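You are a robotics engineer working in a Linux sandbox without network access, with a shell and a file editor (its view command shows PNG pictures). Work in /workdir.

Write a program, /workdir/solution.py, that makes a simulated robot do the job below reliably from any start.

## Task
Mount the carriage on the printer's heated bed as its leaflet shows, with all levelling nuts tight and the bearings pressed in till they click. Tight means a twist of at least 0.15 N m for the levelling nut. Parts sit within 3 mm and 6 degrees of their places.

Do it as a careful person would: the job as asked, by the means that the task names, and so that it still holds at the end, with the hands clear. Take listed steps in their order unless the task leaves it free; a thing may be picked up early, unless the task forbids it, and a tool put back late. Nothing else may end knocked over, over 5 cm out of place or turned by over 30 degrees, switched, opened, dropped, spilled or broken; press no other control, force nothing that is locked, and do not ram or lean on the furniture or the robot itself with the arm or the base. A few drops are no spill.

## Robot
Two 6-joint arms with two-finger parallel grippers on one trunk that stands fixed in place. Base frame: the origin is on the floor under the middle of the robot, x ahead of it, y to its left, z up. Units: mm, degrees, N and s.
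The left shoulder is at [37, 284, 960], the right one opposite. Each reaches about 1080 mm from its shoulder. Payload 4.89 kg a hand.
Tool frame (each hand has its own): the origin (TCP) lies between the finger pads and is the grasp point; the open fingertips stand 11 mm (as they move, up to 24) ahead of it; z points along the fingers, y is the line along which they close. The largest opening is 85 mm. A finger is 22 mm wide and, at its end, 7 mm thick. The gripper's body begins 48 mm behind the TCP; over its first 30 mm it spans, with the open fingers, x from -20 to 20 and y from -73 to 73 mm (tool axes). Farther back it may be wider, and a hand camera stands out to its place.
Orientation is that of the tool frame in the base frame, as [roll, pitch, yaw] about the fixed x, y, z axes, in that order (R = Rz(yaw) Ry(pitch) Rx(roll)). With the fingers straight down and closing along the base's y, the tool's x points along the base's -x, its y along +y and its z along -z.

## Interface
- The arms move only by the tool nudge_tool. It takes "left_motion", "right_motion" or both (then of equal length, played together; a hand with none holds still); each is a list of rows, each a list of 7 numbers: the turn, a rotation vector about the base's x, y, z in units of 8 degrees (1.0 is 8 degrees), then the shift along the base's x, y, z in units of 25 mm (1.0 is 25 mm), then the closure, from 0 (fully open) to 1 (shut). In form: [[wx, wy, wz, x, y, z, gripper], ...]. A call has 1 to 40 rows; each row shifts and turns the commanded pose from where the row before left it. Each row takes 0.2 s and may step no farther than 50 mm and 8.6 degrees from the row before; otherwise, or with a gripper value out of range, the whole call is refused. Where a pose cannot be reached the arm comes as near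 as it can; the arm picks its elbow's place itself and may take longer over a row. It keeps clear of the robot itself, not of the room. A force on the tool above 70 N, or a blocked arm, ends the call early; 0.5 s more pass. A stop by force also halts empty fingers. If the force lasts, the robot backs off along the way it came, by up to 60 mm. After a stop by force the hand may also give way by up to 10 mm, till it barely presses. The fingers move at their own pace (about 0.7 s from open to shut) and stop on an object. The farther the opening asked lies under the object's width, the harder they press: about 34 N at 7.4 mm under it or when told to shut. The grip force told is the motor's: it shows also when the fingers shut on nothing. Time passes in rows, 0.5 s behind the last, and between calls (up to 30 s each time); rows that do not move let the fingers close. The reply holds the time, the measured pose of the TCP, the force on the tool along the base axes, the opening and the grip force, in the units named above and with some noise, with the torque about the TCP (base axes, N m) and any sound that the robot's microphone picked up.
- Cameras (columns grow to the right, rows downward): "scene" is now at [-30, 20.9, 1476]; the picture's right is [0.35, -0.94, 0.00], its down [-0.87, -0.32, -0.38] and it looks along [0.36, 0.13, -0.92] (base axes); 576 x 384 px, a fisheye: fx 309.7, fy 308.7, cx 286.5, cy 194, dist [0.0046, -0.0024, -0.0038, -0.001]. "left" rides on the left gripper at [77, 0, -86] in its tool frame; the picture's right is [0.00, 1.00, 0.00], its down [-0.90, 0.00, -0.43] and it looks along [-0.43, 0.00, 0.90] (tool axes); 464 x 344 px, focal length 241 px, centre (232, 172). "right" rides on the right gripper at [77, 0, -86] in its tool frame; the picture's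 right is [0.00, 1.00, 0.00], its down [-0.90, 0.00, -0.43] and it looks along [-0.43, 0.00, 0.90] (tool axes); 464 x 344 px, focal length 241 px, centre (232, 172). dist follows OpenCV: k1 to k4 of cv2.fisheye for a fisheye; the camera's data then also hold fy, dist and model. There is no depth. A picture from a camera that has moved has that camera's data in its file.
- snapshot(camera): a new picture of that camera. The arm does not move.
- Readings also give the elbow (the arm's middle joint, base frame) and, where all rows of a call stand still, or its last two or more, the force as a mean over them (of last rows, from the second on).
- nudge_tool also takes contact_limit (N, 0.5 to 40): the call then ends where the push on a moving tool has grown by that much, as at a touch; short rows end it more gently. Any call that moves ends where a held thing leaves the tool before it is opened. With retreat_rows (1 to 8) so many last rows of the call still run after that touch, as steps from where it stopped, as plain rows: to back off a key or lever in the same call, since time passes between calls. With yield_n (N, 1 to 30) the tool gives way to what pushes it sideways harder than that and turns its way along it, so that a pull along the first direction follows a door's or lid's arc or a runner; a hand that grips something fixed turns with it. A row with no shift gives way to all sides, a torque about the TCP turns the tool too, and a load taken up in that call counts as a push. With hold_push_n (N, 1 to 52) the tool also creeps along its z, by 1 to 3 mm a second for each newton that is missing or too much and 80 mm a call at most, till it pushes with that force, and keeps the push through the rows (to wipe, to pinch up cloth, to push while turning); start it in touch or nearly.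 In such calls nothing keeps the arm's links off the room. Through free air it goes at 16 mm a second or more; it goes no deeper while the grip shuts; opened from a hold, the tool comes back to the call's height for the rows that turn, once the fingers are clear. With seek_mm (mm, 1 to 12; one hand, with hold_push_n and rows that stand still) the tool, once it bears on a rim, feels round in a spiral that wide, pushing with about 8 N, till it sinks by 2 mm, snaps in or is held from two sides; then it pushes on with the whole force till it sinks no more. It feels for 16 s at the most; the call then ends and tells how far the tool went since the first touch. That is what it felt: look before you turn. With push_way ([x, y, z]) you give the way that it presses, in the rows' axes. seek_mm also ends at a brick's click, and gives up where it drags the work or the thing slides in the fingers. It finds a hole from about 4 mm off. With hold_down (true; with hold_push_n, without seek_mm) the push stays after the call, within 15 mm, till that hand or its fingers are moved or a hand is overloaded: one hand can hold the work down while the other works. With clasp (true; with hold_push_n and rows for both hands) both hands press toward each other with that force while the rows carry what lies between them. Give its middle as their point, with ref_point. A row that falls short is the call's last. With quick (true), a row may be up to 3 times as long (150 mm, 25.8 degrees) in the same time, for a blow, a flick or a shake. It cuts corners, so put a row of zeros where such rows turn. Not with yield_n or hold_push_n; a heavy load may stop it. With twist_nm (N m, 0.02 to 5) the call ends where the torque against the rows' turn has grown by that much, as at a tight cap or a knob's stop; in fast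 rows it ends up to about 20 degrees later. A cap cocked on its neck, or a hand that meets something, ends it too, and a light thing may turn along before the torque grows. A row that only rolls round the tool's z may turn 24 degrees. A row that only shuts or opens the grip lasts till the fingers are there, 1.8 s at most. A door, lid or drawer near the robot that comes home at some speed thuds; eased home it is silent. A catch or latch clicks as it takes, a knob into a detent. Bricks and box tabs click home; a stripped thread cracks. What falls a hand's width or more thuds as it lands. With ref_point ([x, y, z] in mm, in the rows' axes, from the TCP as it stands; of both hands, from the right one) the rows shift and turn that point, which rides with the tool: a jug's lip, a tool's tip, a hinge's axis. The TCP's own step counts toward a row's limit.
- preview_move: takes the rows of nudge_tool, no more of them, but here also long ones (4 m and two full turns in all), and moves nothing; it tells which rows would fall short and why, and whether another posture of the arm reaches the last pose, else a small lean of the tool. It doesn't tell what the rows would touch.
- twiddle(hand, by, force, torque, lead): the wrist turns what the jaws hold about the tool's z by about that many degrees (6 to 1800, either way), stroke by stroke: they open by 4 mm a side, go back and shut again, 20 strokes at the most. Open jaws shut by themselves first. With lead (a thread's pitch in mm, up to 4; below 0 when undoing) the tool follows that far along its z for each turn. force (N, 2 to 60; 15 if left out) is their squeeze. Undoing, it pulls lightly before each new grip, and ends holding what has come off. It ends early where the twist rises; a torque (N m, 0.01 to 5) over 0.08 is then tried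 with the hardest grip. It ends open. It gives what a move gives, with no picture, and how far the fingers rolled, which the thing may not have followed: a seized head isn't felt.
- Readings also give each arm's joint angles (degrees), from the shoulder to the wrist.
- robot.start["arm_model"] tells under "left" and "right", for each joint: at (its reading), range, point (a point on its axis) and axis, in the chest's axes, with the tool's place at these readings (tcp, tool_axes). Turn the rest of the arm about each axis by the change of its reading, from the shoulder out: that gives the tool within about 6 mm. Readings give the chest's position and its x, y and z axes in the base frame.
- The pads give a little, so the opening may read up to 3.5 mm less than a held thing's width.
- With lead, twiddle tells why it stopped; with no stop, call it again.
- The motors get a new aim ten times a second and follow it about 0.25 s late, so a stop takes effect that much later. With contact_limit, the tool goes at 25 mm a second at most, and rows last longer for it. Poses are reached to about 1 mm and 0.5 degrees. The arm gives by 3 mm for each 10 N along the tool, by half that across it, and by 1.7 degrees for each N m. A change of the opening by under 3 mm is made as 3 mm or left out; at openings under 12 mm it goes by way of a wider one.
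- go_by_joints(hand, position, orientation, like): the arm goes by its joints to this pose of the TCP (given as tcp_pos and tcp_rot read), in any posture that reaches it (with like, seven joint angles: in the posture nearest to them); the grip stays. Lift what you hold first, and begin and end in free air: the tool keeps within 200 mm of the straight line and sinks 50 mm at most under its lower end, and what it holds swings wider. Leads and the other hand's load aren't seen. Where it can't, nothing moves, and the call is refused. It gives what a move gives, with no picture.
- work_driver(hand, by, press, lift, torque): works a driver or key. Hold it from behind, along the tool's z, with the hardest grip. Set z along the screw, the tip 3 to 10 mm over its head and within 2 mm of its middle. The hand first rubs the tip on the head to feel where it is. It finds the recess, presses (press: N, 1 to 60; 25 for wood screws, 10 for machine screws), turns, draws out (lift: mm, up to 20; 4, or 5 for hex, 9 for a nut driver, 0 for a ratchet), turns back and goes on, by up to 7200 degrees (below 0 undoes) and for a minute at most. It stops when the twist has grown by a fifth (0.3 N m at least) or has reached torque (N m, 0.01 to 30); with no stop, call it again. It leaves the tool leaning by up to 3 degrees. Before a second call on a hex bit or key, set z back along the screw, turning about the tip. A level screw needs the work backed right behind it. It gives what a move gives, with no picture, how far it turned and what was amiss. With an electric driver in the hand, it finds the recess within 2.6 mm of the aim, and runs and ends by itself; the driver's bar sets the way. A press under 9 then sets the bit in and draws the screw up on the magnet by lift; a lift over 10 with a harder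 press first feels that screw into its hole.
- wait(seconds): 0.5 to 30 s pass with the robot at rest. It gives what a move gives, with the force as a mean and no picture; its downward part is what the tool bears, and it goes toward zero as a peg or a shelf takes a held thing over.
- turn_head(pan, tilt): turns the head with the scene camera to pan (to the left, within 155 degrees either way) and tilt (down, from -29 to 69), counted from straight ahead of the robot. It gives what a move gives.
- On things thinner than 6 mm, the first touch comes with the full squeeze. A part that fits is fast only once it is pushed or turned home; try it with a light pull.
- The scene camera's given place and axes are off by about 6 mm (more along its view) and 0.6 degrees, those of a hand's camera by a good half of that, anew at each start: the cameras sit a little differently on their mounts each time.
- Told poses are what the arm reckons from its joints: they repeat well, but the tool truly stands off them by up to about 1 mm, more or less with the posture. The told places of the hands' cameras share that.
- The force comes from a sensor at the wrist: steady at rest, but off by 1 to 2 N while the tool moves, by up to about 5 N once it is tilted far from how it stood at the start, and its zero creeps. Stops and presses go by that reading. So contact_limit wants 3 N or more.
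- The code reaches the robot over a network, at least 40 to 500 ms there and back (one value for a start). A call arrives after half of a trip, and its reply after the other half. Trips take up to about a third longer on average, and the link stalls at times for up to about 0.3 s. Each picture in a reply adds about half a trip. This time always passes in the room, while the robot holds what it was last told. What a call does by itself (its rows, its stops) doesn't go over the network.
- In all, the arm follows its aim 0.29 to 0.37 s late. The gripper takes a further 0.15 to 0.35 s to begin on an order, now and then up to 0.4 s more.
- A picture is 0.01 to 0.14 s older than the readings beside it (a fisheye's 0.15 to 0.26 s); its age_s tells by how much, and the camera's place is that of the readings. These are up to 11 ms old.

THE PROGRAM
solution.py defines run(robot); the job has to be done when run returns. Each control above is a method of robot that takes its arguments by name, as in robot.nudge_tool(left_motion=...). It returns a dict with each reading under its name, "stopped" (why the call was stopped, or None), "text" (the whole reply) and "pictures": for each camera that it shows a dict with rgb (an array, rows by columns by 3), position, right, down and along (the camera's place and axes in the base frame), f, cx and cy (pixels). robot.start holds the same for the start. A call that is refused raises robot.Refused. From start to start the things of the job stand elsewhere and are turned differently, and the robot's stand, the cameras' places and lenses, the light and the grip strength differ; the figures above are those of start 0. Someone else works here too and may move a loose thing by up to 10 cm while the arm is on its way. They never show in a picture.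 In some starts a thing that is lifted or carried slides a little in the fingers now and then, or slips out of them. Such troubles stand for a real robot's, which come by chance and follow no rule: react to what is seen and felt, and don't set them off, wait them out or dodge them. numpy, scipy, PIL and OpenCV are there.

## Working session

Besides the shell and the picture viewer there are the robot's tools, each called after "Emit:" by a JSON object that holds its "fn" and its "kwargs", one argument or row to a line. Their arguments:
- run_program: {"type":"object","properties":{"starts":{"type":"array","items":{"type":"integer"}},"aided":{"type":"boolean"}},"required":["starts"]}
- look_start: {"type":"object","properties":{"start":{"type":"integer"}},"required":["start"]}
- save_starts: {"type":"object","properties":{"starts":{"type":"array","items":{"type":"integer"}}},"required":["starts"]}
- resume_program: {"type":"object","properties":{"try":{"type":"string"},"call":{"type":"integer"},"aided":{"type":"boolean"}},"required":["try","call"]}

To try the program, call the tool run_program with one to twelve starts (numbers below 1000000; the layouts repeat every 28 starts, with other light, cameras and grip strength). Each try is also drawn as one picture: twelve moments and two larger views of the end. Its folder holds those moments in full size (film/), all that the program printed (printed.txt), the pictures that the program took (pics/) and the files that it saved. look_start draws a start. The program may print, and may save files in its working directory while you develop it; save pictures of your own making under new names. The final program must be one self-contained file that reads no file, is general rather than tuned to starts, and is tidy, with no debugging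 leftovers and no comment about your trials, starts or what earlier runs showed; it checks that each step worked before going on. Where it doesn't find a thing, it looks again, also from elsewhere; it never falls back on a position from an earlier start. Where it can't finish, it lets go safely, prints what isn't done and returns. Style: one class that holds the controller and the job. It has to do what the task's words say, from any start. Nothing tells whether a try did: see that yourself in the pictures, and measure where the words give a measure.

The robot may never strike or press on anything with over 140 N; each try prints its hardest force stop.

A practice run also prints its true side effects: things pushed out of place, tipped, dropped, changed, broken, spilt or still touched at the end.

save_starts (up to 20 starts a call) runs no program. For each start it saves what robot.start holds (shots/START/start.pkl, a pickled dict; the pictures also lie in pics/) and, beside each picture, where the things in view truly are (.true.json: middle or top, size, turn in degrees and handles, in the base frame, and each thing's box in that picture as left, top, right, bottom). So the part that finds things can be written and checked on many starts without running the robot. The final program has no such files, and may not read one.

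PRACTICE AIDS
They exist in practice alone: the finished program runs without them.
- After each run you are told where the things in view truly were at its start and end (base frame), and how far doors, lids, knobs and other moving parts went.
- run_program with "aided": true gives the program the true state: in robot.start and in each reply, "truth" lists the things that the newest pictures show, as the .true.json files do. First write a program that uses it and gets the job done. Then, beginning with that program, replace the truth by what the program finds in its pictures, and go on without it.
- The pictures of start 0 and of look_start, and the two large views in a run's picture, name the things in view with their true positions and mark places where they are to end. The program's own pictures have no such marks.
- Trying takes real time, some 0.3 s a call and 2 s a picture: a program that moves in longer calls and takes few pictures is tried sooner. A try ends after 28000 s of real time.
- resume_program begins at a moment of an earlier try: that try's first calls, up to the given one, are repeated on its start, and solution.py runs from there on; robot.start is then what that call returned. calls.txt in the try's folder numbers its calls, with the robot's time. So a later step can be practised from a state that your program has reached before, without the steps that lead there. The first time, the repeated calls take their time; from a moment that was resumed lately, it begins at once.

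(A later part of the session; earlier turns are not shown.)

```bash
cd /workdir && cat src/a_head.py src/b_motion.py
```

```text
"""Mounts the carriage on a printer's heated bed: spacers, carriage, levelling nuts, bearings."""
from itertools import product
from types import SimpleNamespace

import cv2
import numpy as np
from scipy.spatial.transform import Rotation

# Lengths are in mm, angles in degrees, poses are 4 x 4 matrices in the base frame.
HANDS = ("left", "right")
SIDE = {"left": 1, "right": -1}
UP = np.array([0.0, 0.0, 1.0])
DOWN = np.diag([-1.0, 1.0, -1.0, 1.0])
FULL_OPENING = 85.0
STRETCH = 808.0
SPIN = 166.0
BENCH_HEIGHT = 740.0
TRAVEL_HEIGHT = 100.0
TOO_COSTLY = 1000.0
BLOOM = 0.6  # pixels by which a thin bright line spreads to each side

# The bed's origin is the middle of its top face, the carriage's the middle of its plate's top face.
CORNERS = np.array([(1, 1, 0), (-1, 1, 0), (-1, -1, 0), (1, -1, 0)], float)
BED_HALF = np.array([100.0, 90.0, 0.0])
BED_THICKNESS = 5.0
BED_RIM = 1.2
SCREWS = CORNERS * (80, 66, 0)
CLIPS = CORNERS * (27, 32, 0)
PLATE_HALF = np.array([91.0, 76.0, 0.0])
PLATE_THICKNESS = 4.0
PLATE_ON_BED = 22.0
TIGHT = 0.18
TIGHT_AIM = 0.23

# The parts in the leaflet's order. A small part's origin is the middle of the cylinder that it shows. Its pose
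# is level; its axis is tilted from the pose's z about the pose's x.
#   rests: the origin's height for each tilt in which it can lie, the smallest being the one that it is fitted in;
#   marks: the radius and height of the dark circle at each end; channel: the colour in which it stands out;
#   places: where it belongs on the bed; width: what the fingers hold; tips: the fingertips' height from the origin;
#   entry: how far above its place it may first meet something; slack: how far above its place it may stop when
#   it goes on rightly; boxes: what it hides in a picture.
KINDS = {
    "spacer": SimpleNamespace(
        radius=8.0, length=18.0, rests={0: 9.0, 90: 7.5}, marks=((2.6, 9), (2.6, -9)), channel="red",
        places=SCREWS + 9 * UP, width=16.0, tips=-5.0, entry=34.0, slack=2.0, boxes=[((-9, -9, -9), (9, 9, 10))]),
    "carriage": SimpleNamespace(
        rests={0: 16.0}, places=[PLATE_ON_BED * UP], width=14.0, tips=3.0, entry=17.0, slack=2.5,
        boxes=[((67, -78, -5), (93, 78, 1)), ((-93, -78, -5), (-67, 78, 1)), ((-69, 18, -5), (69, 46, 1)),
               ((-69, -46, -5), (69, -18, 1)), ((-44, -44, 0), (44, 44, 18))]),
    "nut": SimpleNamespace(
        radius=16.6, length=10.0, rests={0: 9.0, 90: 16.6, 180: 5.0}, marks=((2.6, 5), (7.0, -9)), channel="blue",
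        places=SCREWS + (PLATE_ON_BED + 9) * UP, width=34.0, tips=-4.5, entry=12.0, slack=7.5,
        boxes=[((-18, -18, -9), (18, 18, 10))]),
    "bearing": SimpleNamespace(
        radius=7.5, length=24.0, rests={90: 7.5, 180: 12.0}, marks=((5.8, 12), (5.8, -12)), channel="steel",
        places=CLIPS + (PLATE_ON_BED + 7.2) * UP, width=24.0, tips=-2.5, entry=12.0, slack=1.8,
        boxes=[((-8, -13, -8), (8, 13, 8))]),
}
RIGHT_TILT = {kind: min(shape.rests) for kind, shape in KINDS.items()}

# The map of the bench: a grid in the base frame.
CELL = 2.0
GRID = np.stack(np.meshgrid(np.arange(150, 1300, CELL), np.arange(-700, 700, CELL), indexing="ij"), -1)
PATCH = np.stack(np.mgrid[-32:33:CELL, -32:33:CELL], -1)
RADII = np.linalg.norm(PATCH, axis=2)


def pose(position=(0, 0, 0), yaw=0.0, lean=(0, 0)):
    """A pose turned by yaw about the vertical and then leant by a level rotation vector."""
    matrix = np.eye(4)
    turn = Rotation.from_rotvec([*lean, 0], degrees=True) * Rotation.from_euler("z", yaw, degrees=True)
    matrix[:3, :3] = turn.as_matrix()
    matrix[:3, 3] = position
    return matrix


def split(matrix):
    """The position, yaw and lean from which pose() makes this matrix."""
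    axis = np.cross(UP, matrix[:3, 2])
    lean = axis / max(np.linalg.norm(axis), 1e-9) * np.degrees(np.arccos(np.clip(matrix[2, 2], -1, 1)))
    level = pose(lean=-lean[:2]) @ matrix
    return matrix[:3, 3].copy(), np.degrees(np.arctan2(level[1, 0], level[0, 0])), lean[:2]


def carry(matrix, points):
    return np.asarray(points, float) @ matrix[:3, :3].T + matrix[:3, 3]


def shifted(matrix, shift):
    """A copy of a pose, moved along the base's axes."""
    matrix = matrix.copy()
    matrix[..., :3, 3] += shift
    return matrix


def wrap(angle, period=360.0):
    return (angle + period / 2) % period - period / 2


def gap(a, b):
    """The level distance between points."""
    return np.linalg.norm(np.asarray(a)[..., :2] - np.asarray(b)[..., :2], axis=-1)


def box(low, high):
    return np.array(list(product(*zip(low, high))), float)


def polygon_edge(corners, step=5.0):
    """Samples of a level polygon's edge as pairs of points, with the brighter side on their left."""
    samples = []
    for a, b in zip(corners, np.roll(corners, -1, 0)):
        length = np.linalg.norm(b - a)
        way = (b - a) / length
        samples += [(a + t * way, a + (t + 0.1) * way) for t in np.linspace(3, length - 3, int(length / step))]
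    return np.array(samples, float)


def circle_edge(centre, radius, count=16):
    angles = np.linspace(0, 2 * np.pi, count, endpoint=False)[:, None] + [0, 0.01]
    return centre + radius * np.stack([np.cos(angles), np.sin(angles), 0 * angles], -1)


def cylinder_edge(centre, axis, radius, length, eye, arc=12, side=6):
    """Samples of a cylinder's silhouette, with the cylinder on their left; the axis points to the eye's side."""
    along = (eye - centre) @ axis
    near = eye - centre - along * axis
    distance = max(np.linalg.norm(near), 1e-6)
    near /= distance
    limb = np.arccos(min(radius / distance, 1.0))
    ticks = (np.arange(arc) + 0.5)[:, None] / arc + [0, 0.002]
    steps = (np.arange(side) + 0.5)[:, None] / side + [0, 0.002]
    pieces = [(limb * (2 * ticks - 1), 0 * ticks - 0.5), (0 * steps + limb, steps - 0.5),
              (limb + ticks * (2 * np.pi * (along > length / 2) - 2 * limb), 0 * ticks + 0.5),
              (0 * steps - limb, 0.5 - steps)]
    angle, height = (np.concatenate(column)[..., None] for column in zip(*pieces))
    return centre + radius * (np.cos(angle) * near + np.sin(angle) * np.cross(axis, near)) + length * height * axis


def facing(samples, eye):
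    """Which samples of a level outline have a wall under them that faces the eye."""
    return np.cross(samples[:, 1] - samples[:, 0], eye - samples[:, 0])[:, 2] < 0


def flat(points):
    return np.array([(x, y, 0) for x, y in points], float)


BED_EDGE = polygon_edge((CORNERS * BED_HALF)[::-1])
HALF_PLATE = [(69, -44), (69, -76), (91, -76), (91, 76), (69, 76), (69, 44)]
PLATE_EDGE = np.concatenate(
    [polygon_edge(np.concatenate([flat(HALF_PLATE), -flat(HALF_PLATE)]))]
    + [polygon_edge(sign * flat([(15, -20), (15, 20), (69, 20), (69, -20)])) for sign in (1, -1)])
PLATE_HOLES = np.concatenate([circle_edge(screw, 3.4, 12)[:, ::-1] for screw in SCREWS])
CLIP_WALLS = [((14.05, 0, 2.9), (1.4, 10.7, 0)), ((0, 9.5, 11), (10, 1.25, 0))]
CLIP_EDGE = np.concatenate([polygon_edge(clip + np.multiply(top, (sign, sign, 1)) + CORNERS * half, 4)
                            for clip, sign, (top, half) in product(CLIPS, (1, -1), CLIP_WALLS)])


def on_plate(x, y):
    """Whether there is metal at these distances from the carriage's middle."""
    return (x < 91) & (y < 76) & ((x > 69) | ((y < 44) & ((y > 20) | (x < 15))))


def fingertip(opening):
    """How far the fingertips stand ahead of the TCP."""
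    return np.sqrt(57.15 ** 2 - (opening / 2 - 5.4) ** 2) - 32.5


def hand_outline(opening):
    """Points on the outside of the fingers, the gripper, its camera and the wrist, in the tool frame."""
    half, tip = opening / 2, fingertip(opening)
    quarter = [(11, half, tip), (11, half + 7, tip), (0, half + 3, tip), (12, half + 16, tip - 25),
               (15, half + 32, -32), (20, 70, -65), (20, 12, -50), (38, 15, -90), (45, 45, -120), (55, 55, -240),
               (70, 70, -290)]
    return np.concatenate([(np.array(quarter)[:, None] * (CORNERS + UP)).reshape(-1, 3),
                           box((57, -20, -110), (97, 20, -70))])


def plain_grips(kind, tilt):
    """Grips from above, upright or leaning; the upright ones may serve to fit the part."""
    shape, fallen = KINDS[kind], tilt != RIGHT_TILT[kind]
    yaws = {("carriage", 0): (0, 180), ("nut", 90): (90, 270),
            ("bearing", 90): (0, 180, 75, 90, 105, 255, 270, 285)}.get((kind, tilt), range(0, 360, 15))
    for yaw, lean in product(yaws, range(-35, 36, 5)):
        askew = tilt == 90 and yaw % 180 > 0
        width = 2 * shape.radius if askew or fallen else shape.width
        direct = kind == "carriage" or not (lean or askew or fallen)
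        tips = shape.tips if direct else max(-5.0, 2.5 - shape.rests[tilt])
        # A leaning hand takes the thing near the lower corner of its pads.
        aside = 11 * lean / 50
        slope = np.radians(abs(lean))
        depth = fingertip(width) + (tips + (11 - abs(aside)) * np.sin(slope)) / np.cos(slope)
        tool = pose(yaw=yaw) @ pose(lean=(0, lean)) @ DOWN @ pose((aside, 0, -depth))
        yield tool, np.linalg.inv(tool), tilt, width, abs(lean) / 2 + askew * (4 + abs(wrap(yaw, 90)) / 2), direct


def turning_grips(kind, tilt):
    """Grips across a fallen part that turn it by a quarter: the hand takes it leaning one way and sets it down
    leaning the other way, each time with a corner of its fingertips just over the bench."""
    if tilt == RIGHT_TILT[kind]:
        return
    rests, width = KINDS[kind].rests, 2 * KINDS[kind].radius
    yaws = range(0, 360, 15 if tilt == 180 else 180 if kind == "spacer" else 360)
    for yaw, (side, lean) in product(yaws, ((90, 35), (-90, 55))):
        slope = np.radians(lean)
        tips = (0, rests[tilt - 90] - 11 * np.cos(slope), 1.5 - rests[tilt] + 11 * np.sin(slope))
        tool = pose(tips, side, (lean, 0)) @ DOWN @ pose((0, 0, -fingertip(width)))
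        yield pose(yaw=yaw) @ tool, np.linalg.inv(tool) @ pose(lean=(90, 0)), tilt - 90, width, 0.0, True


def grips(kind, tilt, direct):
    """The ways to hold a part, or only those that serve directly to fit it or to turn it up: the tool's pose in the
    part's frame; the part's pose in the tool's frame and its tilt, as it is set down; the width held; a cost."""
    found = [grip for grip in (*plain_grips(kind, tilt), *turning_grips(kind, tilt)) if grip[-1] or not direct]
    return SimpleNamespace(**dict(zip(("tool", "grip", "tilt", "width", "cost"), map(np.array, zip(*found)))))


GRIPS = {(kind, tilt, direct): grips(kind, tilt, direct)
         for kind, shape in KINDS.items() for tilt, direct in product(shape.rests, (False, True))}


    """Drives the two arms, finds the things with the hand cameras and follows the leaflet."""

    def __init__(self, robot):
        self.robot = robot
        self.reading = robot.start
        self.opening = {hand: FULL_OPENING for hand in HANDS}
        self.told_mount = {hand: np.linalg.inv(self.tool(hand)) @ self.told_camera(robot.start["pictures"][hand])
                           for hand in HANDS}
        self.mount = dict(self.told_mount)
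        self.rim = dict.fromkeys(HANDS, BED_RIM)
        self.calibrated = False
        self.table = BENCH_HEIGHT
        self.bed = self.bench = self.bench_colour = self.held = self.unconfirmed = None
        self.clutter = np.zeros(GRID.shape[:2])
        self.parts = []
        self.misses = []
        self.bumps = []
        self.empty = {kind: list(range(len(shape.places))) for kind, shape in KINDS.items()}
        self.unchecked_nuts = []

    # ------------------------------------------------------------------ the arms' readings and reach

    def tool(self, hand):
        matrix = pose(self.reading[f"{hand}_tcp_pos"])
        matrix[:3, :3] = Rotation.from_euler("xyz", self.reading[f"{hand}_tcp_rot"], degrees=True).as_matrix()
        return matrix

    def height(self, hand):
        return self.reading[f"{hand}_tcp_pos"][2]

    def width(self, hand):
        return self.reading[f"{hand}_grip_width"]

    def twist(self, hand):
        return self.reading[f"{hand}_wrist_torque"][2]

    @staticmethod
    def posture(hand, tools):
        """For these poses: how far the arm stretches, how far its last joint is spun, how high its wrist is."""
        x, y, z, position = np.moveaxis(tools[..., :3, :], -1, 0)
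        wrist = position - 242 * z - (60, 420 * SIDE[hand], 960)
        radius = np.maximum(np.linalg.norm(wrist[..., :2], axis=-1), 135)
        heading = np.arctan2(wrist[..., 1], wrist[..., 0]) + SIDE[hand] * np.arcsin(134 / radius)
        across = np.stack([-np.sin(heading), np.cos(heading), 0 * heading], -1)
        link = np.cross(z, across)
        link /= np.linalg.norm(link, axis=-1, keepdims=True)
        stretch = np.linalg.norm(np.cross(wrist - 100 * link, across), axis=-1)
        spin = np.degrees(np.arctan2(-(y * link).sum(-1), -(x * link).sum(-1)))
        return stretch, spin, 960 + wrist[..., 2] - 100 * np.maximum(link[..., 2], 0)

    def strain(self, hand, tools):
        """What these poses cost the arm."""
        stretch, spin, wrist = self.posture(hand, tools)
        beyond = (stretch > STRETCH) | (abs(spin) > SPIN) | (wrist < self.table + 115)
        return TOO_COSTLY * beyond + np.maximum(stretch - STRETCH + 12, 0) / 3 + abs(spin) / 40

    def within_reach(self, hand, tool):
        """The pose, drawn toward the arm's foot as far as need be."""
        inward = np.array([60, 420 * SIDE[hand], tool[2, 3]]) - tool[:3, 3]
        while self.posture(hand, tool)[0] > STRETCH:
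            tool = shifted(tool, inward / 400)
        return tool

    def upright(self, hand, position, spin=0.0):
        """A pose with the fingers straight down, at or near the position."""
        tool = self.within_reach(hand, pose(position) @ DOWN)
        return pose(tool[:3, 3], spin - self.posture(hand, tool)[1]) @ DOWN

    # ------------------------------------------------------------------ moving

    def row(self, hand, turn=(0, 0, 0), shift=(0, 0, 0)):
        numbers = [*np.divide(turn, 8), *np.divide(shift, 25), 1 - self.opening[hand] / FULL_OPENING]
        return np.round(numbers, 5).tolist()

    def play(self, rows, **options):
        """Plays the hands' rows; tells whether a touch or twist that the options ask for ended them."""
        for first in range(0, min(map(len, rows.values())), 40):
            motions = {f"{hand}_motion": motion[first:first + 40] for hand, motion in rows.items()}
            self.reading = self.robot.nudge_tool(**motions, **options)
            stopped = self.reading["stopped"]
            if stopped and (not options or "left the tool" in stopped):
                raise RuntimeError(stopped)
            if stopped:
                return True
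        return False

    def path(self, hand, start, goal, pace=42.0, least=1):
        """Poses, a row apart, from one pose to another, turning the way round that the wrist allows."""
        first, last = (np.hstack(split(tool @ DOWN)) for tool in (start, goal))
        spin = self.posture(hand, goal)[1] - self.posture(hand, start)[1]
        last[3] = first[3] + spin + wrap(last[3] - first[3] - spin)
        change = last - first
        turn = abs(change[3]) + np.linalg.norm(change[4:])
        count = int(np.ceil(max(least, np.linalg.norm(change[:3]) / pace, turn / 8)))
        return np.array([pose(step[:3], step[3], step[4:]) @ DOWN for step in np.linspace(first, last, count + 1)])

    def rows(self, hand, poses):
        return [self.row(hand, Rotation.from_matrix(b[:3, :3] @ a[:3, :3].T).as_rotvec(degrees=True), (b - a)[:3, 3])
                for a, b in zip(poses, poses[1:])]

    def move(self, hand, goal, pace):
        self.play({hand: self.rows(hand, self.path(hand, self.tool(hand), goal, pace))})

    def move_together(self, goals, pace=42.0):
        count = max(len(self.path(hand, self.tool(hand), goal, pace)) - 1 for hand, goal in goals.items())
        self.play({hand: self.rows(hand, self.path(hand, self.tool(hand), goal, np.inf, count))
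                   for hand, goal in goals.items()})

    def raised(self, hand, tool, height=TRAVEL_HEIGHT):
        return self.within_reach(hand, shifted(tool, UP * max(self.table + height - tool[2, 3], 0)))

    def rise(self, hand):
        if self.height(hand) < self.table + TRAVEL_HEIGHT - 10:
            self.move(hand, self.raised(hand, self.tool(hand)), pace=20)

    def cross(self, hand, goal):
        """Goes to a pose at the travelling height or above, by the lowest way that passes all tall things, and
        feels its way where it comes near them."""
        self.rise(hand)
        start, ways = self.tool(hand), []
        for height in (0, 140, 180, 230):
            stops = [start, self.raised(hand, start, height), self.raised(hand, goal, height), goal]
            legs = [self.path(hand, a, b)[1:] for a, b in zip(stops, stops[1:]) if not np.allclose(a, b)]
            poses = np.concatenate([[start], *legs])
            costs = self.clash(poses, self.opening[hand], self.clutter)
            ways.append((costs.max() + height / 100, self.rows(hand, poses), np.flatnonzero(costs[1:] > 12)))
        _, rows, risky = min(ways, key=lambda way: way[0])
        first, last = (risky[0], risky[-1] + 2) if len(risky) else (0, 0)
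        self.play({hand: rows[:first]})
        if self.play({hand: rows[first:last]}, contact_limit=12):
            self.move(hand, self.raised(hand, shifted(self.tool(hand), 60 * UP)), pace=20)
            raise RuntimeError(f"the {hand} hand met something on its way")
        self.play({hand: rows[last:]})
        if np.linalg.norm(self.tool(hand)[:3, 3] - goal[:3, 3]) > 8:
            raise RuntimeError(f"the {hand} hand fell short of its goal")

    def park(self, hand):
        home = pose((380, 400 * SIDE[hand], self.table + 300)) @ DOWN
        if gap(self.tool(hand)[:3, 3], home[:3, 3]) > 20:
            self.cross(hand, home)

    def travel(self, hand, goal):
        """Goes to over the goal, with the other hand out of the way."""
        self.park(HANDS[hand == "left"])
        self.cross(hand, self.raised(hand, goal))

    def settle(self, hand, goal, tolerance, arm=20.0):
        """Corrects the pose till points this far from the tool's axis are that near their level places."""
        points = CORNERS * arm / np.sqrt(2)
        aim = goal
        for attempt in range(10):
            over = self.path(hand, self.tool(hand), shifted(aim, 5 * UP), pace=20)
            self.play({hand: self.rows(hand, [*over, shifted(aim, 2.5 * UP), aim])})
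            if gap(carry(self.tool(hand), points), carry(goal, points)).max() < tolerance * (1 + attempt / 12):
                return
            aim = shifted(goal, (self.tool(hand) - goal)[:3, 3] * (0.5, 0.5, 0))

    def feel(self, hand, height, way=UP, pace=2.0, force=4.0):
        """Comes down against `way` till a touch, to that height at the most; tells whether it touched."""
        shift = way * (height - self.height(hand)) / way[2]
        count = int(np.linalg.norm(shift) / pace) + 1
        return self.play({hand: [self.row(hand, shift=shift / count)] * count}, contact_limit=force)

    def set_fingers(self, opening, *hands):
        self.opening.update(dict.fromkeys(hands, opening))
        self.play({hand: [self.row(hand)] * 2 for hand in hands})
```

```bash
cd /workdir && cat src/c_vision.py
```

```text
    # ------------------------------------------------------------------ pictures

    def look(self, hand):
        self.reading = self.robot.wait(seconds=0.5)
        picture = self.robot.snapshot(camera=hand)["pictures"][hand]
        return self.make_view(hand, picture, self.tool(hand), self.width(hand))

    def make_view(self, hand, picture, tool, opening):
        """A picture with its colour channels, the tool's pose and a mask of what the fingers hide."""
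        rgb = cv2.GaussianBlur(picture["rgb"].astype(np.float32), (0, 0), 0.6)
        red, green, blue = cv2.split(rgb)
        view = SimpleNamespace(
            hand=hand, tool=tool, f=picture["f"], centre=np.array([picture["cx"], picture["cy"]]) - 0.5, rgb=rgb,
            grey=rgb.mean(2), red=red - green, blue=blue - red, steel=80 * np.log(rgb.min(2) + 10),
            clear=np.ones(rgb.shape[:2], np.uint8))
        half, tip = opening / 2, fingertip(opening)
        for sign in (1, -1):
            for low, high in (((-13, half - 2, -25), (13, half + 10, tip + 2)),
                              ((-15, half + 4, -60), (15, half + 20, tip - 24)),
                              ((-20, half - 6, -60), (18, half + 36, tip - 46))):
                self.hide(view, carry(view.tool, box(low, high) * (1, sign, 1)))
        self.hide(view, carry(view.tool, box((-22, -60, -70), (20, 60, -50))))
        return view

    @staticmethod
    def told_camera(picture):
        camera = pose(picture["position"])
        axes = np.array([picture["right"], picture["down"], picture["along"]], float).T
        camera[:3, :3] = Rotation.from_matrix(axes).as_matrix()
        return camera

    def camera(self, view):
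        return view.tool @ self.mount[view.hand]

    def project(self, view, points):
        local = carry(np.linalg.inv(self.camera(view)), points)
        return view.centre + view.f * local[..., :2] / np.maximum(local[..., 2:], 1.0)

    def cast(self, view, pixel, height):
        """Where the ray through a pixel meets a level plane."""
        camera = self.camera(view)
        ray = camera[:3, :3] @ [*((pixel - view.centre) / view.f), 1.0]
        return camera[:3, 3] + ray * (height - camera[2, 3]) / min(ray[2], -0.05)

    def hide(self, view, points):
        hull = cv2.convexHull(np.round(self.project(view, points)).astype(np.int32))
        cv2.fillConvexPoly(view.clear, hull, 0)

    def without(self, view, things):
        """A copy of a view with these things, pairs of a kind and a pose, masked."""
        view = SimpleNamespace(**{**vars(view), "clear": view.clear.copy()})
        for kind, thing in things:
            for low, high in KINDS[kind].boxes:
                self.hide(view, carry(thing, box(low, high)))
        return view

    @staticmethod
    def sample(image, pixels, outside=0.0):
        grid = pixels.astype(np.float32).reshape(len(pixels), -1, 2)
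        values = cv2.remap(image, grid, None, cv2.INTER_LINEAR, borderValue=(outside,) * 3)
        return values.reshape(pixels.shape[:-1] + image.shape[2:])

    def from_above(self, views, feature, height):
        """A feature of the pictures laid onto the map, and where the map is seen at all."""
        points = np.dstack([GRID, np.full(GRID.shape[:2], height)])
        total, weights = 0.0, 0.0
        for view in views:
            pixels = self.project(view, points)
            distance = np.linalg.norm(points - self.camera(view)[:3, 3], axis=2)
            weight = self.sample(view.clear, pixels) * (300 / distance) ** 4 * (distance < 900)
            total = total + weight * self.sample(feature(view).astype(np.float32), pixels)
            weights = weights + weight
        return (total / np.maximum(weights, 1e-9)).astype(np.float32), weights > 0

    # ------------------------------------------------------------------ fitting outlines to edges

    def trace(self, view, samples):
        """An outline's pixels, and its normals toward the brighter side."""
        pixels = self.project(view, samples)
        way = pixels[:, 1] - pixels[:, 0]
        return pixels[:, 0], way[:, ::-1] * (1, -1) / np.maximum(np.linalg.norm(way, axis=1, keepdims=True), 1e-9)

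    def find_edges(self, view, samples, channel, reach, masked):
        """For each sample of an outline: its normal in the picture, the edge's place on it, its weight."""
        pixels, normal = self.trace(view, samples)
        offsets = np.arange(-reach - 1, reach + 1.1, 0.5)
        line = pixels[:, None] + offsets[:, None] * normal[:, None]
        clear = view.clear if masked else np.ones_like(view.clear)
        seen = self.sample(clear, line[:, [0, len(offsets) // 2, -1]]).all(1)
        profile = self.sample(getattr(view, channel), line)
        slope = profile[:, 2:] - profile[:, :-2]
        best = 1 + np.argmax(slope[:, 1:-1] * (1 - 0.4 * (offsets[2:-2] / reach) ** 2), 1)
        before, peak, after = (slope[np.arange(len(best)), best + k] for k in (-1, 0, 1))
        shift = offsets[best + 1] + np.clip(0.25 * (after - before) / np.maximum(2 * peak - before - after, 1e-6), -0.5, 0.5)
        weight = seen * np.clip((peak - 3) / 6, 0, 1)
        return normal, (normal * pixels).sum(1) + shift, weight, seen

    def fit(self, views, outline, spread, channel="grey", reaches=(8, 4, 2, 2), masked=True):
        """Finds the numbers, near zero by `spread`, at which outline(numbers, view) lies on edges.

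        Returns them with the share of the visible samples that lie on an edge and the count of those.
        """
        spread = np.array(spread, float)
        numbers = np.zeros(len(spread))
        for reach in reaches:
            found = [self.find_edges(view, outline(numbers, view), channel, reach, masked) for view in views]
            normal, place, weight, seen = (np.concatenate(column) for column in zip(*found))

            def miss(values):
                pixels = [self.project(view, outline(values, view)[:, 0]) for view in views]
                return (normal * np.concatenate(pixels)).sum(1) - place

            residual = miss(numbers)
            slopes = np.stack([(miss(numbers + step) - residual) / 0.01 for step in 0.01 * np.eye(len(spread))], 1)
            change = np.zeros(len(spread))
            for scale in np.geomspace(reach, reach / 4, 6):
                trust = weight / (1 + ((residual + slopes @ change) / scale) ** 2) ** 2
                change = -np.linalg.solve((slopes.T * trust) @ slopes + np.diag(spread ** -2),
                                          (slopes.T * trust) @ residual + numbers / spread ** 2)
            numbers = numbers + change
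        hits = ((abs(residual + slopes @ change) < 1.0) * weight).sum()
        return numbers, hits / max(seen.sum(), 1), hits

    def fit_pose(self, views, edge, guess, spread, **options):
        """Fits a thing's pose; `spread` is for x, y, z, yaw and the two leans, with 0 for what is known."""
        position, yaw, lean = split(guess)
        free = np.flatnonzero(spread)

        def moved(numbers):
            change = np.zeros(6)
            change[free] = numbers
            return pose(position + change[:3], yaw + change[3], lean + change[4:])

        numbers, share, hits = self.fit(views, lambda numbers, view: edge(moved(numbers), view),
                                        np.array(spread)[free], **options)
        return moved(numbers), share, hits

    def bed_edge(self, bed, view):
        """The edge of the bed's dark face inside its bright rim, and the sides of its screws."""
        eye = carry(np.linalg.inv(bed), self.camera(view)[:3, 3])
        rim = self.rim[view.hand] + BLOOM * np.linalg.norm(BED_EDGE - eye, axis=2, keepdims=True) / view.f
        screws = [cylinder_edge(screw + 18 * UP, UP, 2.5, 28.0, eye, arc=0) for screw in SCREWS]
        return carry(bed, np.concatenate([BED_EDGE * (1 - rim / (BED_HALF + UP)), *screws]))

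    def plate_edge(self, carriage, view):
        """The silhouette of the carriage's plate: the lower edge of each wall that faces the camera."""
        eye = carry(np.linalg.inv(carriage), self.camera(view)[:3, 3])
        silhouette = PLATE_EDGE - PLATE_THICKNESS * facing(PLATE_EDGE, eye)[:, None, None] * UP
        return carry(carriage, np.concatenate([silhouette, PLATE_HOLES]))

    def carriage_edge(self, guess):
        """What a close view shows in any light: the clips' silhouettes and the plate's far edges."""
        def edge(carriage, view):
            eye = carry(np.linalg.inv(guess), self.camera(view)[:3, 3])
            clips = CLIP_EDGE - CLIP_EDGE * facing(CLIP_EDGE, eye)[:, None, None] * UP
            return carry(carriage, np.concatenate([PLATE_EDGE[~facing(PLATE_EDGE, eye)], clips[:, ::-1]]))

        return edge

    def part_edge(self, kind, tilt, guess, held=False):
        """A small part's silhouette, or what of it the fingers leave in sight, and the mark on its near end."""
        shape, turn = KINDS[kind], pose(lean=(tilt, 0))

        def edge(part, view):
            first, eye = (carry(np.linalg.inv(thing @ turn), self.camera(view)[:3, 3]) for thing in (guess, part))
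            outline = cylinder_edge(np.zeros(3), UP * np.sign(first[2]), shape.radius, shape.length, eye)
            if abs(first[2]) - shape.length / 2 < 0.15 * np.linalg.norm(first):
                return carry(part @ turn, outline)
            radius, height = shape.marks[int(first[2] < 0)]
            mark = circle_edge(UP * height, radius, 24 if kind == "bearing" else 12)[:, ::1 if first[2] < 0 else -1]
            # Of a bearing, only what faces upward stands out from the bench.
            if kind == "bearing" and tilt == 180:
                return carry(part @ turn, np.concatenate([circle_edge(UP * height, shape.radius, 24)[:, ::-1], mark]))
            pieces = np.r_[3:9, 21:27] if held else np.r_[0:18, 30:36] if kind == "bearing" else np.r_[0:36]
            return carry(part @ turn, np.concatenate([outline[pieces], mark]))

        return edge

    # ------------------------------------------------------------------ finding the bed and the carriage

    @staticmethod
    def match(layers, size):
        """The best places of a symmetric pattern on the map; layers are pairs of a map and a stencil."""
        local = np.stack(np.mgrid[-size:size + 1:2 * CELL, -size:size + 1:2 * CELL], -1)
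        maps = [cv2.GaussianBlur(layer, (0, 0), 1.0)[::2, ::2] for layer, _ in layers]
        found = []
        for yaw in range(0, 180, 4):
            x, y = abs(local @ pose(yaw=yaw)[:2, :2]).transpose(2, 0, 1)
            score = sum(cv2.filter2D(layer, -1, stencil(x, y).astype(np.float32), borderType=cv2.BORDER_CONSTANT)
                        for layer, (_, stencil) in zip(maps, layers))
            i, j = np.unravel_index(score.argmax(), score.shape)
            found.append((score[i, j], GRID[2 * i, 2 * j], yaw))
        best = []
        for _, place, yaw in sorted(found, key=lambda entry: -entry[0]):
            if all(gap(place, other) > 30 or abs(wrap(yaw - turn, 180)) > 20 for other, turn in best):
                best.append((place, yaw))
        return best[:4]

    @staticmethod
    def contrast(inside, outside):
        return inside / inside.sum() - (outside & ~inside) / (outside & ~inside).sum()

    @staticmethod
    def shade(view):
        """Brightness against the picture's usual one, with coloured things left out."""
        plain = view.rgb.max(2) < 1.5 * view.rgb.min(2) + 5
        usual = np.median(view.grey[plain & (view.clear > 0)])
        return np.clip(np.log((view.grey + 1) / usual), -0.6, 0.6) * plain

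    def search_bed(self, views):
        height = self.table + BED_THICKNESS
        shade, _ = self.from_above(views, self.shade, height)
        dark = -np.minimum(shade, 0.1)
        places = self.match([(dark, lambda x, y: self.contrast((x < 100) & (y < 90), (x < 120) & (y < 110)))], 164)
        guesses = [pose([*place, height], yaw) for place, yaw in places] + [self.bed] * (self.bed is not None)
        fits = [self.fit_pose([view], self.bed_edge, guess, (20, 20, 10, 5, 0, 0)) for guess, view in product(guesses, views)]
        fits = [found for found in fits if found[1] > 0.65 and found[2] > 70 and abs(found[0][2, 3] - height) < 20]
        return max(fits, key=lambda found: found[1] * found[2])[0] if fits else None

    def search_carriage(self, views, height):
        def green(view):
            return view.rgb[..., 1] > 1.25 * view.rgb[..., [0, 2]].max(2) + 4

        def plate(x, y):
            return self.contrast(on_plate(x, y), (x < 103) & (y < 88))

        def clips(x, y):
            return 2 * self.contrast((x > 12) & (x < 42) & (y > 20) & (y < 44) | (x < 14) & (y < 7), (x < 70) & (y < 70))

        layers = [(self.from_above(views, self.shade, height)[0], plate), (self.from_above(views, green, height + 4)[0], clips)]
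        fits = [self.fit_pose([view], self.plate_edge, pose([*place, height], yaw), (20, 20, 5, 5, 2, 2))
                for place, yaw in self.match(layers, 140) for view in views]
        fits = [found for found in fits if found[1] > 0.55 and found[2] > 90]
        return max(fits, key=lambda found: found[1] * found[2])[0] if fits else None

    def fit_camera(self, hand, views):
        """Corrects a camera's place on its hand from views of the bed at different turns of the wrist."""
        position, yaw, _ = split(self.bed)

        def outline(numbers, view):
            correction = pose(numbers[:3])
            correction[:3, :3] = Rotation.from_rotvec(numbers[3:6], degrees=True).as_matrix()
            self.mount[hand] = self.told_mount[hand] @ correction
            self.bed = pose(position + [*numbers[6:8], 0], yaw + numbers[8])
            self.rim[hand] = BED_RIM + numbers[9]
            return self.bed_edge(self.bed, view)

        numbers, share, _ = self.fit(views, outline, (4, 4, 4, 0.5, 0.5, 0.5, 20, 20, 5, 0.3), reaches=(12, 8, 4, 2, 2))
        outline(numbers, views[0])
        return share
```

```bash
cd /workdir && cat src/d_parts.py
```

```text
    # ------------------------------------------------------------------ the map of the bench

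    @staticmethod
    def disc(radius):
        size = 2 * int(round(radius / CELL)) + 1
        return cv2.getStructuringElement(cv2.MORPH_ELLIPSE, (size, size))

    @staticmethod
    def cell(points):
        index = np.round((np.asarray(points)[..., :2] - GRID[0, 0]) / CELL).astype(int)
        return tuple(np.moveaxis(np.clip(index, 0, np.array(GRID.shape[:2]) - 1), -1, 0))

    @staticmethod
    def footprint(thing, half, margin=0.0):
        return (abs((GRID - thing[:2, 3]) @ thing[:2, :2]) < np.add(half[:2], margin)).all(2)

    @staticmethod
    def depth_in(region):
        return cv2.distanceTransform(region.astype(np.uint8), cv2.DIST_L2, 5) * CELL

    def bench_colours(self, views):
        """Each camera's colour of the bench, taken from all round the bed."""
        ring = carry(self.bed, polygon_edge(CORNERS * (BED_HALF + 22))[:, :1] - BED_THICKNESS * UP)
        colours = {hand: [] for hand in HANDS}
        for view in views:
            pixels = self.project(view, ring)
            colours[view.hand].append(self.sample(view.rgb, pixels)[self.sample(view.clear, pixels) > 0])
        return {hand: np.median(np.concatenate(seen), 0) for hand, seen in colours.items()}

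    def bare(self, view):
        """The pixels that show bare bench: smooth, and of its colour."""
        ratio = np.log((cv2.GaussianBlur(view.rgb, (0, 0), 1.0) + 4) / (self.bench_colour[view.hand] + 4))
        light = ratio.mean(2)
        slope = np.hypot(*np.gradient(cv2.GaussianBlur(light, (0, 0), 1.0)))
        return (ratio.max(2) - ratio.min(2) < 0.14) & (light > -0.6) & (light < 0.45) & (slope < 0.035)

    @staticmethod
    def tape(view):
        red, green, blue = cv2.split(view.rgb)
        return (green > 1.6 * blue + 5) & (red > green) & (red < 1.45 * green)

    def round_the_bed(self, region):
        """What of a region is of one piece with the bed's place."""
        ground = (self.footprint(self.bed, BED_HALF, 14) | region).astype(np.uint8)
        _, labels = cv2.connectedComponents(cv2.erode(ground, self.disc(6)))
        return cv2.dilate((labels == labels[self.cell(self.bed[:3, 3])]).astype(np.uint8), self.disc(6)) > 0

    def map_clutter(self, level):
        """Maps how high the things may stand that are not the job's: narrow ones count as flat."""
        low = np.zeros_like(self.bench)
        for part in self.parts:
            if part.kind == "carriage":
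                low |= self.footprint(part.pose, PLATE_HALF, 20) & ~self.bench
            elif not part.doubt:
                self.bench |= gap(GRID, part.pose[:3, 3]) < KINDS[part.kind].width / 2 + 12
        before_bench = ~np.maximum.accumulate(level) & level.any(0)
        unknown = ~(self.bench | level | before_bench | low)
        depth = self.depth_in(unknown)
        tall = unknown & (self.depth_in(depth < 55) < 85)
        self.clutter = np.maximum(np.minimum(20 + 2 * depth, 270) * tall, 8 * unknown + 14 * low)

    def levels(self):
        """The heights over the bench of the faces on which a loose part may lie."""
        levels = self.footprint(self.bed, BED_HALF) * BED_THICKNESS
        loose = [part.pose for part in self.parts if part.kind == "carriage"]
        for carriage in loose + [place for _, place in self.fitted("carriage")]:
            x, y = abs((GRID - carriage[:2, 3]) @ carriage[:2, :2]).transpose(2, 0, 1)
            levels[on_plate(x, y)] = carriage[2, 3] - self.table
        return levels

    def obstacles(self, but=None):
        """The heights over the bench of all that stands on it."""
        things, mounted = self.levels(), not self.empty["carriage"]
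        discs = [(screw, 18 if mounted else 8, 42) for screw in carry(self.bed, SCREWS)]
        discs += [(self.bed[:3, 3], 56, 45)] * mounted
        for part in self.parts:
            if part is not but and part.kind == "carriage":
                things = np.maximum(things, self.footprint(part.pose, PLATE_HALF) * 30)
            elif part is not but:
                shape, middle = KINDS[part.kind], part.pose[:3, 3]
                discs.append((middle, shape.width / 2 + 1, middle[2] - self.table + shape.rests[part.tilt]))
        for middle, radius, height in discs:
            things = np.maximum(things, (gap(GRID, middle) < radius) * height)
        return np.maximum(things, self.clutter).astype(np.float32)

    def clash(self, tools, opening, heights):
        """What it costs that the hand comes near or into things at these poses."""
        points = hand_outline(opening) @ np.swapaxes(tools[..., :3, :3], -1, -2) + tools[..., None, :3, 3]
        cost = 0.0
        for margin, weight in ((2, 1.0), (8, 0.2), (16, 0.05)):
            tops = cv2.dilate(heights.astype(np.float32), self.disc(margin))[self.cell(points)] + self.table
            cost = cost + weight * np.clip(tops - points[..., 2], 0, 25).sum(-1)
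        return cost

    # ------------------------------------------------------------------ finding the small parts
    # A sighting is a part's pose, its tilt and a doubt, which is 0 where it is sure.

    def fit_part(self, views, kind, tilt, guess, rise=0.0, reaches=(3, 2, 1.5)):
        spread = (10, 10, rise, 20 * (tilt == 90), 0, 0)
        edge = self.part_edge(kind, tilt, guess)
        return self.fit_pose(views, edge, guess, spread, channel=KINDS[kind].channel, reaches=reaches)

    def search_part(self, views, kind, tilt, guess, reach):
        """Slides a part over its level by up to `reach`; gives the pose that suits the views best, and how well."""
        shifts = np.mgrid[-reach:reach:0.7, -reach:reach:0.7, :1].reshape(3, -1).T
        found = []
        for turn in range(0, 360 if kind == "nut" else 180, 6) if tilt == 90 else [0]:
            part = guess @ pose(yaw=turn)
            edges, seen = [], []
            for view in views:
                pixels, normal = self.trace(view, self.part_edge(kind, tilt, part)(part, view))
                pixels = pixels + (self.project(view, part[:3, 3] + shifts) - self.project(view, part[:3, 3]))[:, None]
                inner, outer = (self.sample(getattr(view, KINDS[kind].channel), pixels + sign * normal) for sign in (1, -1))
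                edges.append(np.tanh((inner - outer) / 15))
                seen.append(self.sample(view.clear, pixels))
            edges, seen = np.hstack(edges), np.hstack(seen)
            score = (edges * seen).sum(1) / np.maximum(seen.sum(1), 0.55 * seen.shape[1])
            found.append((shifted(part, shifts[score.argmax()]), score.max()))
        return max(found, key=lambda entry: entry[1])

    def coloured_parts(self, views, kind, openness):
        """Patches of a part's colour and size, the nearest sightings first; in doubt if their outline is another."""
        found, levels = [], self.levels()
        heights = np.unique(levels)[::-1]
        for view in views:
            red, green, blue = cv2.split(view.rgb)
            orange = (red > 1.55 * green + 5) & (red > 1.8 * blue)
            mask = orange if kind == "spacer" else (blue > 1.55 * red + 5) & (blue > 1.2 * green)
            mask &= self.without(view, self.fitted(kind)).clear > 0
            mask = cv2.morphologyEx(mask.astype(np.uint8), cv2.MORPH_CLOSE, np.ones((3, 3)))
            _, _, stats, centres = cv2.connectedComponentsWithStats(mask)
            for area, centre in zip(stats[1:, cv2.CC_STAT_AREA], centres[1:]):
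                ray = np.array([self.cast(view, centre, self.table + height + KINDS[kind].rests[0]) for height in heights])
                guess = pose(ray[np.argmax(levels[self.cell(ray)] >= heights)])
                outline = self.project(view, self.part_edge(kind, 0, guess)(guess, view)[:, 0]).astype(np.float32)
                size = area / max(cv2.contourArea(cv2.convexHull(outline)), 1.0)
                distance = np.linalg.norm(guess[:3, 3] - self.camera(view)[:3, 3])
                if distance < 700 and 0.35 < size < 2.2:
                    part, _, hits = self.fit_part([view], kind, 0, guess, reaches=(4, 3, 2))
                    sure = 0.45 < size < 1.6 and hits > 0.6 * len(outline)
                    doubt = 0.0 if sure else 120 - 100 * openness[self.cell(guess[:3, 3])]
                    found.append((distance, (part if sure else guess, 0, doubt)))
        return [sighting for _, sighting in sorted(found, key=lambda entry: entry[0])]

    @staticmethod
    def mean(image, stencil):
        return cv2.filter2D(image.astype(np.float32), -1, stencil.astype(np.float32) / stencil.sum())

    def peaks(self, image, allowed):
        return map(tuple, np.argwhere(allowed & (image == cv2.dilate(image, self.disc(16)))))

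    def shine(self, view):
        return np.clip(np.log((view.rgb + 4) / (self.bench_colour[view.hand] + 4)).min(2), -0.7, 0.5)

    def lying_bearings(self, views, openness):
        """Bars that are brighter than their four sides and than all round them."""
        height = self.table + KINDS["bearing"].rests[90]
        light, seen = self.from_above(views, self.shine, height)
        yaws = np.arange(0, 180, 12)
        bars = []
        for yaw in yaws:
            x, y = (PATCH @ pose(yaw=yaw)[:2, :2]).transpose(2, 0, 1)
            sides = [(abs(x - 10.5 * sign) < 2.2) & (abs(y) < 10) for sign in (1, -1)]
            sides += [(abs(y - 15 * sign) < 2.2) & (abs(x) < 6) for sign in (1, -1)]
            beside = np.max([self.mean(light, side) for side in sides], 0)
            bars.append(self.mean(light, (abs(x) < 6.2) & (abs(y) < 11.2)) - beside)
        bar = np.max(bars, 0) * cv2.erode(seen.astype(np.uint8), self.disc(16))
        around = cv2.dilate(self.mean(light, RADII < 4), ((RADII > 19) & (RADII < 25)).astype(np.uint8))
        alone = self.mean(light, RADII < 6) - around
        rank = np.minimum(bar, 0.25) + 2 * np.minimum(alone, 0.1) + 0.3 * openness
        return [(pose([*GRID[cell], height], yaws[np.argmax([layer[cell] for layer in bars])]), 90,
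                 max(0.0, 1000 * (0.54 - rank[cell])))
                for cell in self.peaks(bar, (bar > 0.05) & (alone > 0) & (rank > 0.35))]

    def standing_bearings(self, views, openness):
        """Bright rings round black middles."""
        height = self.table + KINDS["bearing"].rests[180]
        light, _ = self.from_above(views, self.shine, height + KINDS["bearing"].length / 2)
        arcs = [(abs(RADII - 6.8) < 1.3) & (PATCH @ way > 0.7 * RADII) for way in ((1, 0), (0, 1), (-1, 0), (0, -1))]
        middle = self.mean(light, RADII < 3)
        ring = np.min([self.mean(light, arc) for arc in arcs], 0) - middle
        return [(pose([*GRID[cell], height]), 180, max(0.0, 300 * (0.35 - ring[cell])))
                for cell in self.peaks(ring, (ring > 0.17) & (middle < -0.45) & (openness > 0.4))]

    def add_part(self, kind, place, tilt, doubt=0.0):
        self.parts.append(SimpleNamespace(kind=kind, pose=place, tilt=tilt, doubt=doubt))

    def doubt(self, part):
        """How unlikely it is that a part is what it seems and can be taken."""
        return part.doubt + 80 * sum(gap(part.pose[:3, 3], miss) < 15 for miss in self.misses)

    def too_few(self, kind):
        return sum(part.kind == kind and not self.doubt(part) for part in self.parts) < len(self.empty[kind])

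    def find_things(self, views):
        """Lists the parts that are still to be fitted, and maps the bench."""
        self.parts = []
        if self.empty["carriage"]:
            carriage = self.search_carriage(views, self.table + KINDS["carriage"].rests[0])
            if carriage is not None:
                self.add_part("carriage", carriage, 0)
        self.bench_colour = self.bench_colours(views)
        bare, _ = self.from_above(views, self.bare, self.table)
        self.bench = self.round_the_bed(bare > 0.6)
        near = self.depth_in(~self.bench) < 70
        plates = [self.footprint(part.pose, PLATE_HALF) for part in self.parts]
        covered = np.any([self.footprint(self.bed, BED_HALF), *plates], 0)
        openness, support = (self.mean(layer, (RADII > 20) & (RADII < 31)) for layer in (bare, self.bench))
        sightings = {kind: self.coloured_parts(views, kind, support) for kind in ("spacer", "nut")}
        sightings["bearing"] = self.lying_bearings(views, openness) + self.standing_bearings(views, openness)
        for kind, found in sightings.items():
            allowed = near & ~covered if kind == "bearing" else near | covered
            for place, tilt, doubt in sorted(found, key=lambda sighting: sighting[2]):
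                new = all(gap(place[:3, 3], part.pose[:3, 3]) > 15 for part in self.parts if part.kind != "carriage")
                if new and allowed[self.cell(place[:3, 3])] and (not doubt or self.too_few(kind)):
                    self.add_part(kind, place, tilt, doubt)
        tape = self.depth_in(self.from_above(views, self.tape, self.table)[0] < 0.5) < 9
        self.map_clutter(self.round_the_bed((bare > 0.6) | tape))
```

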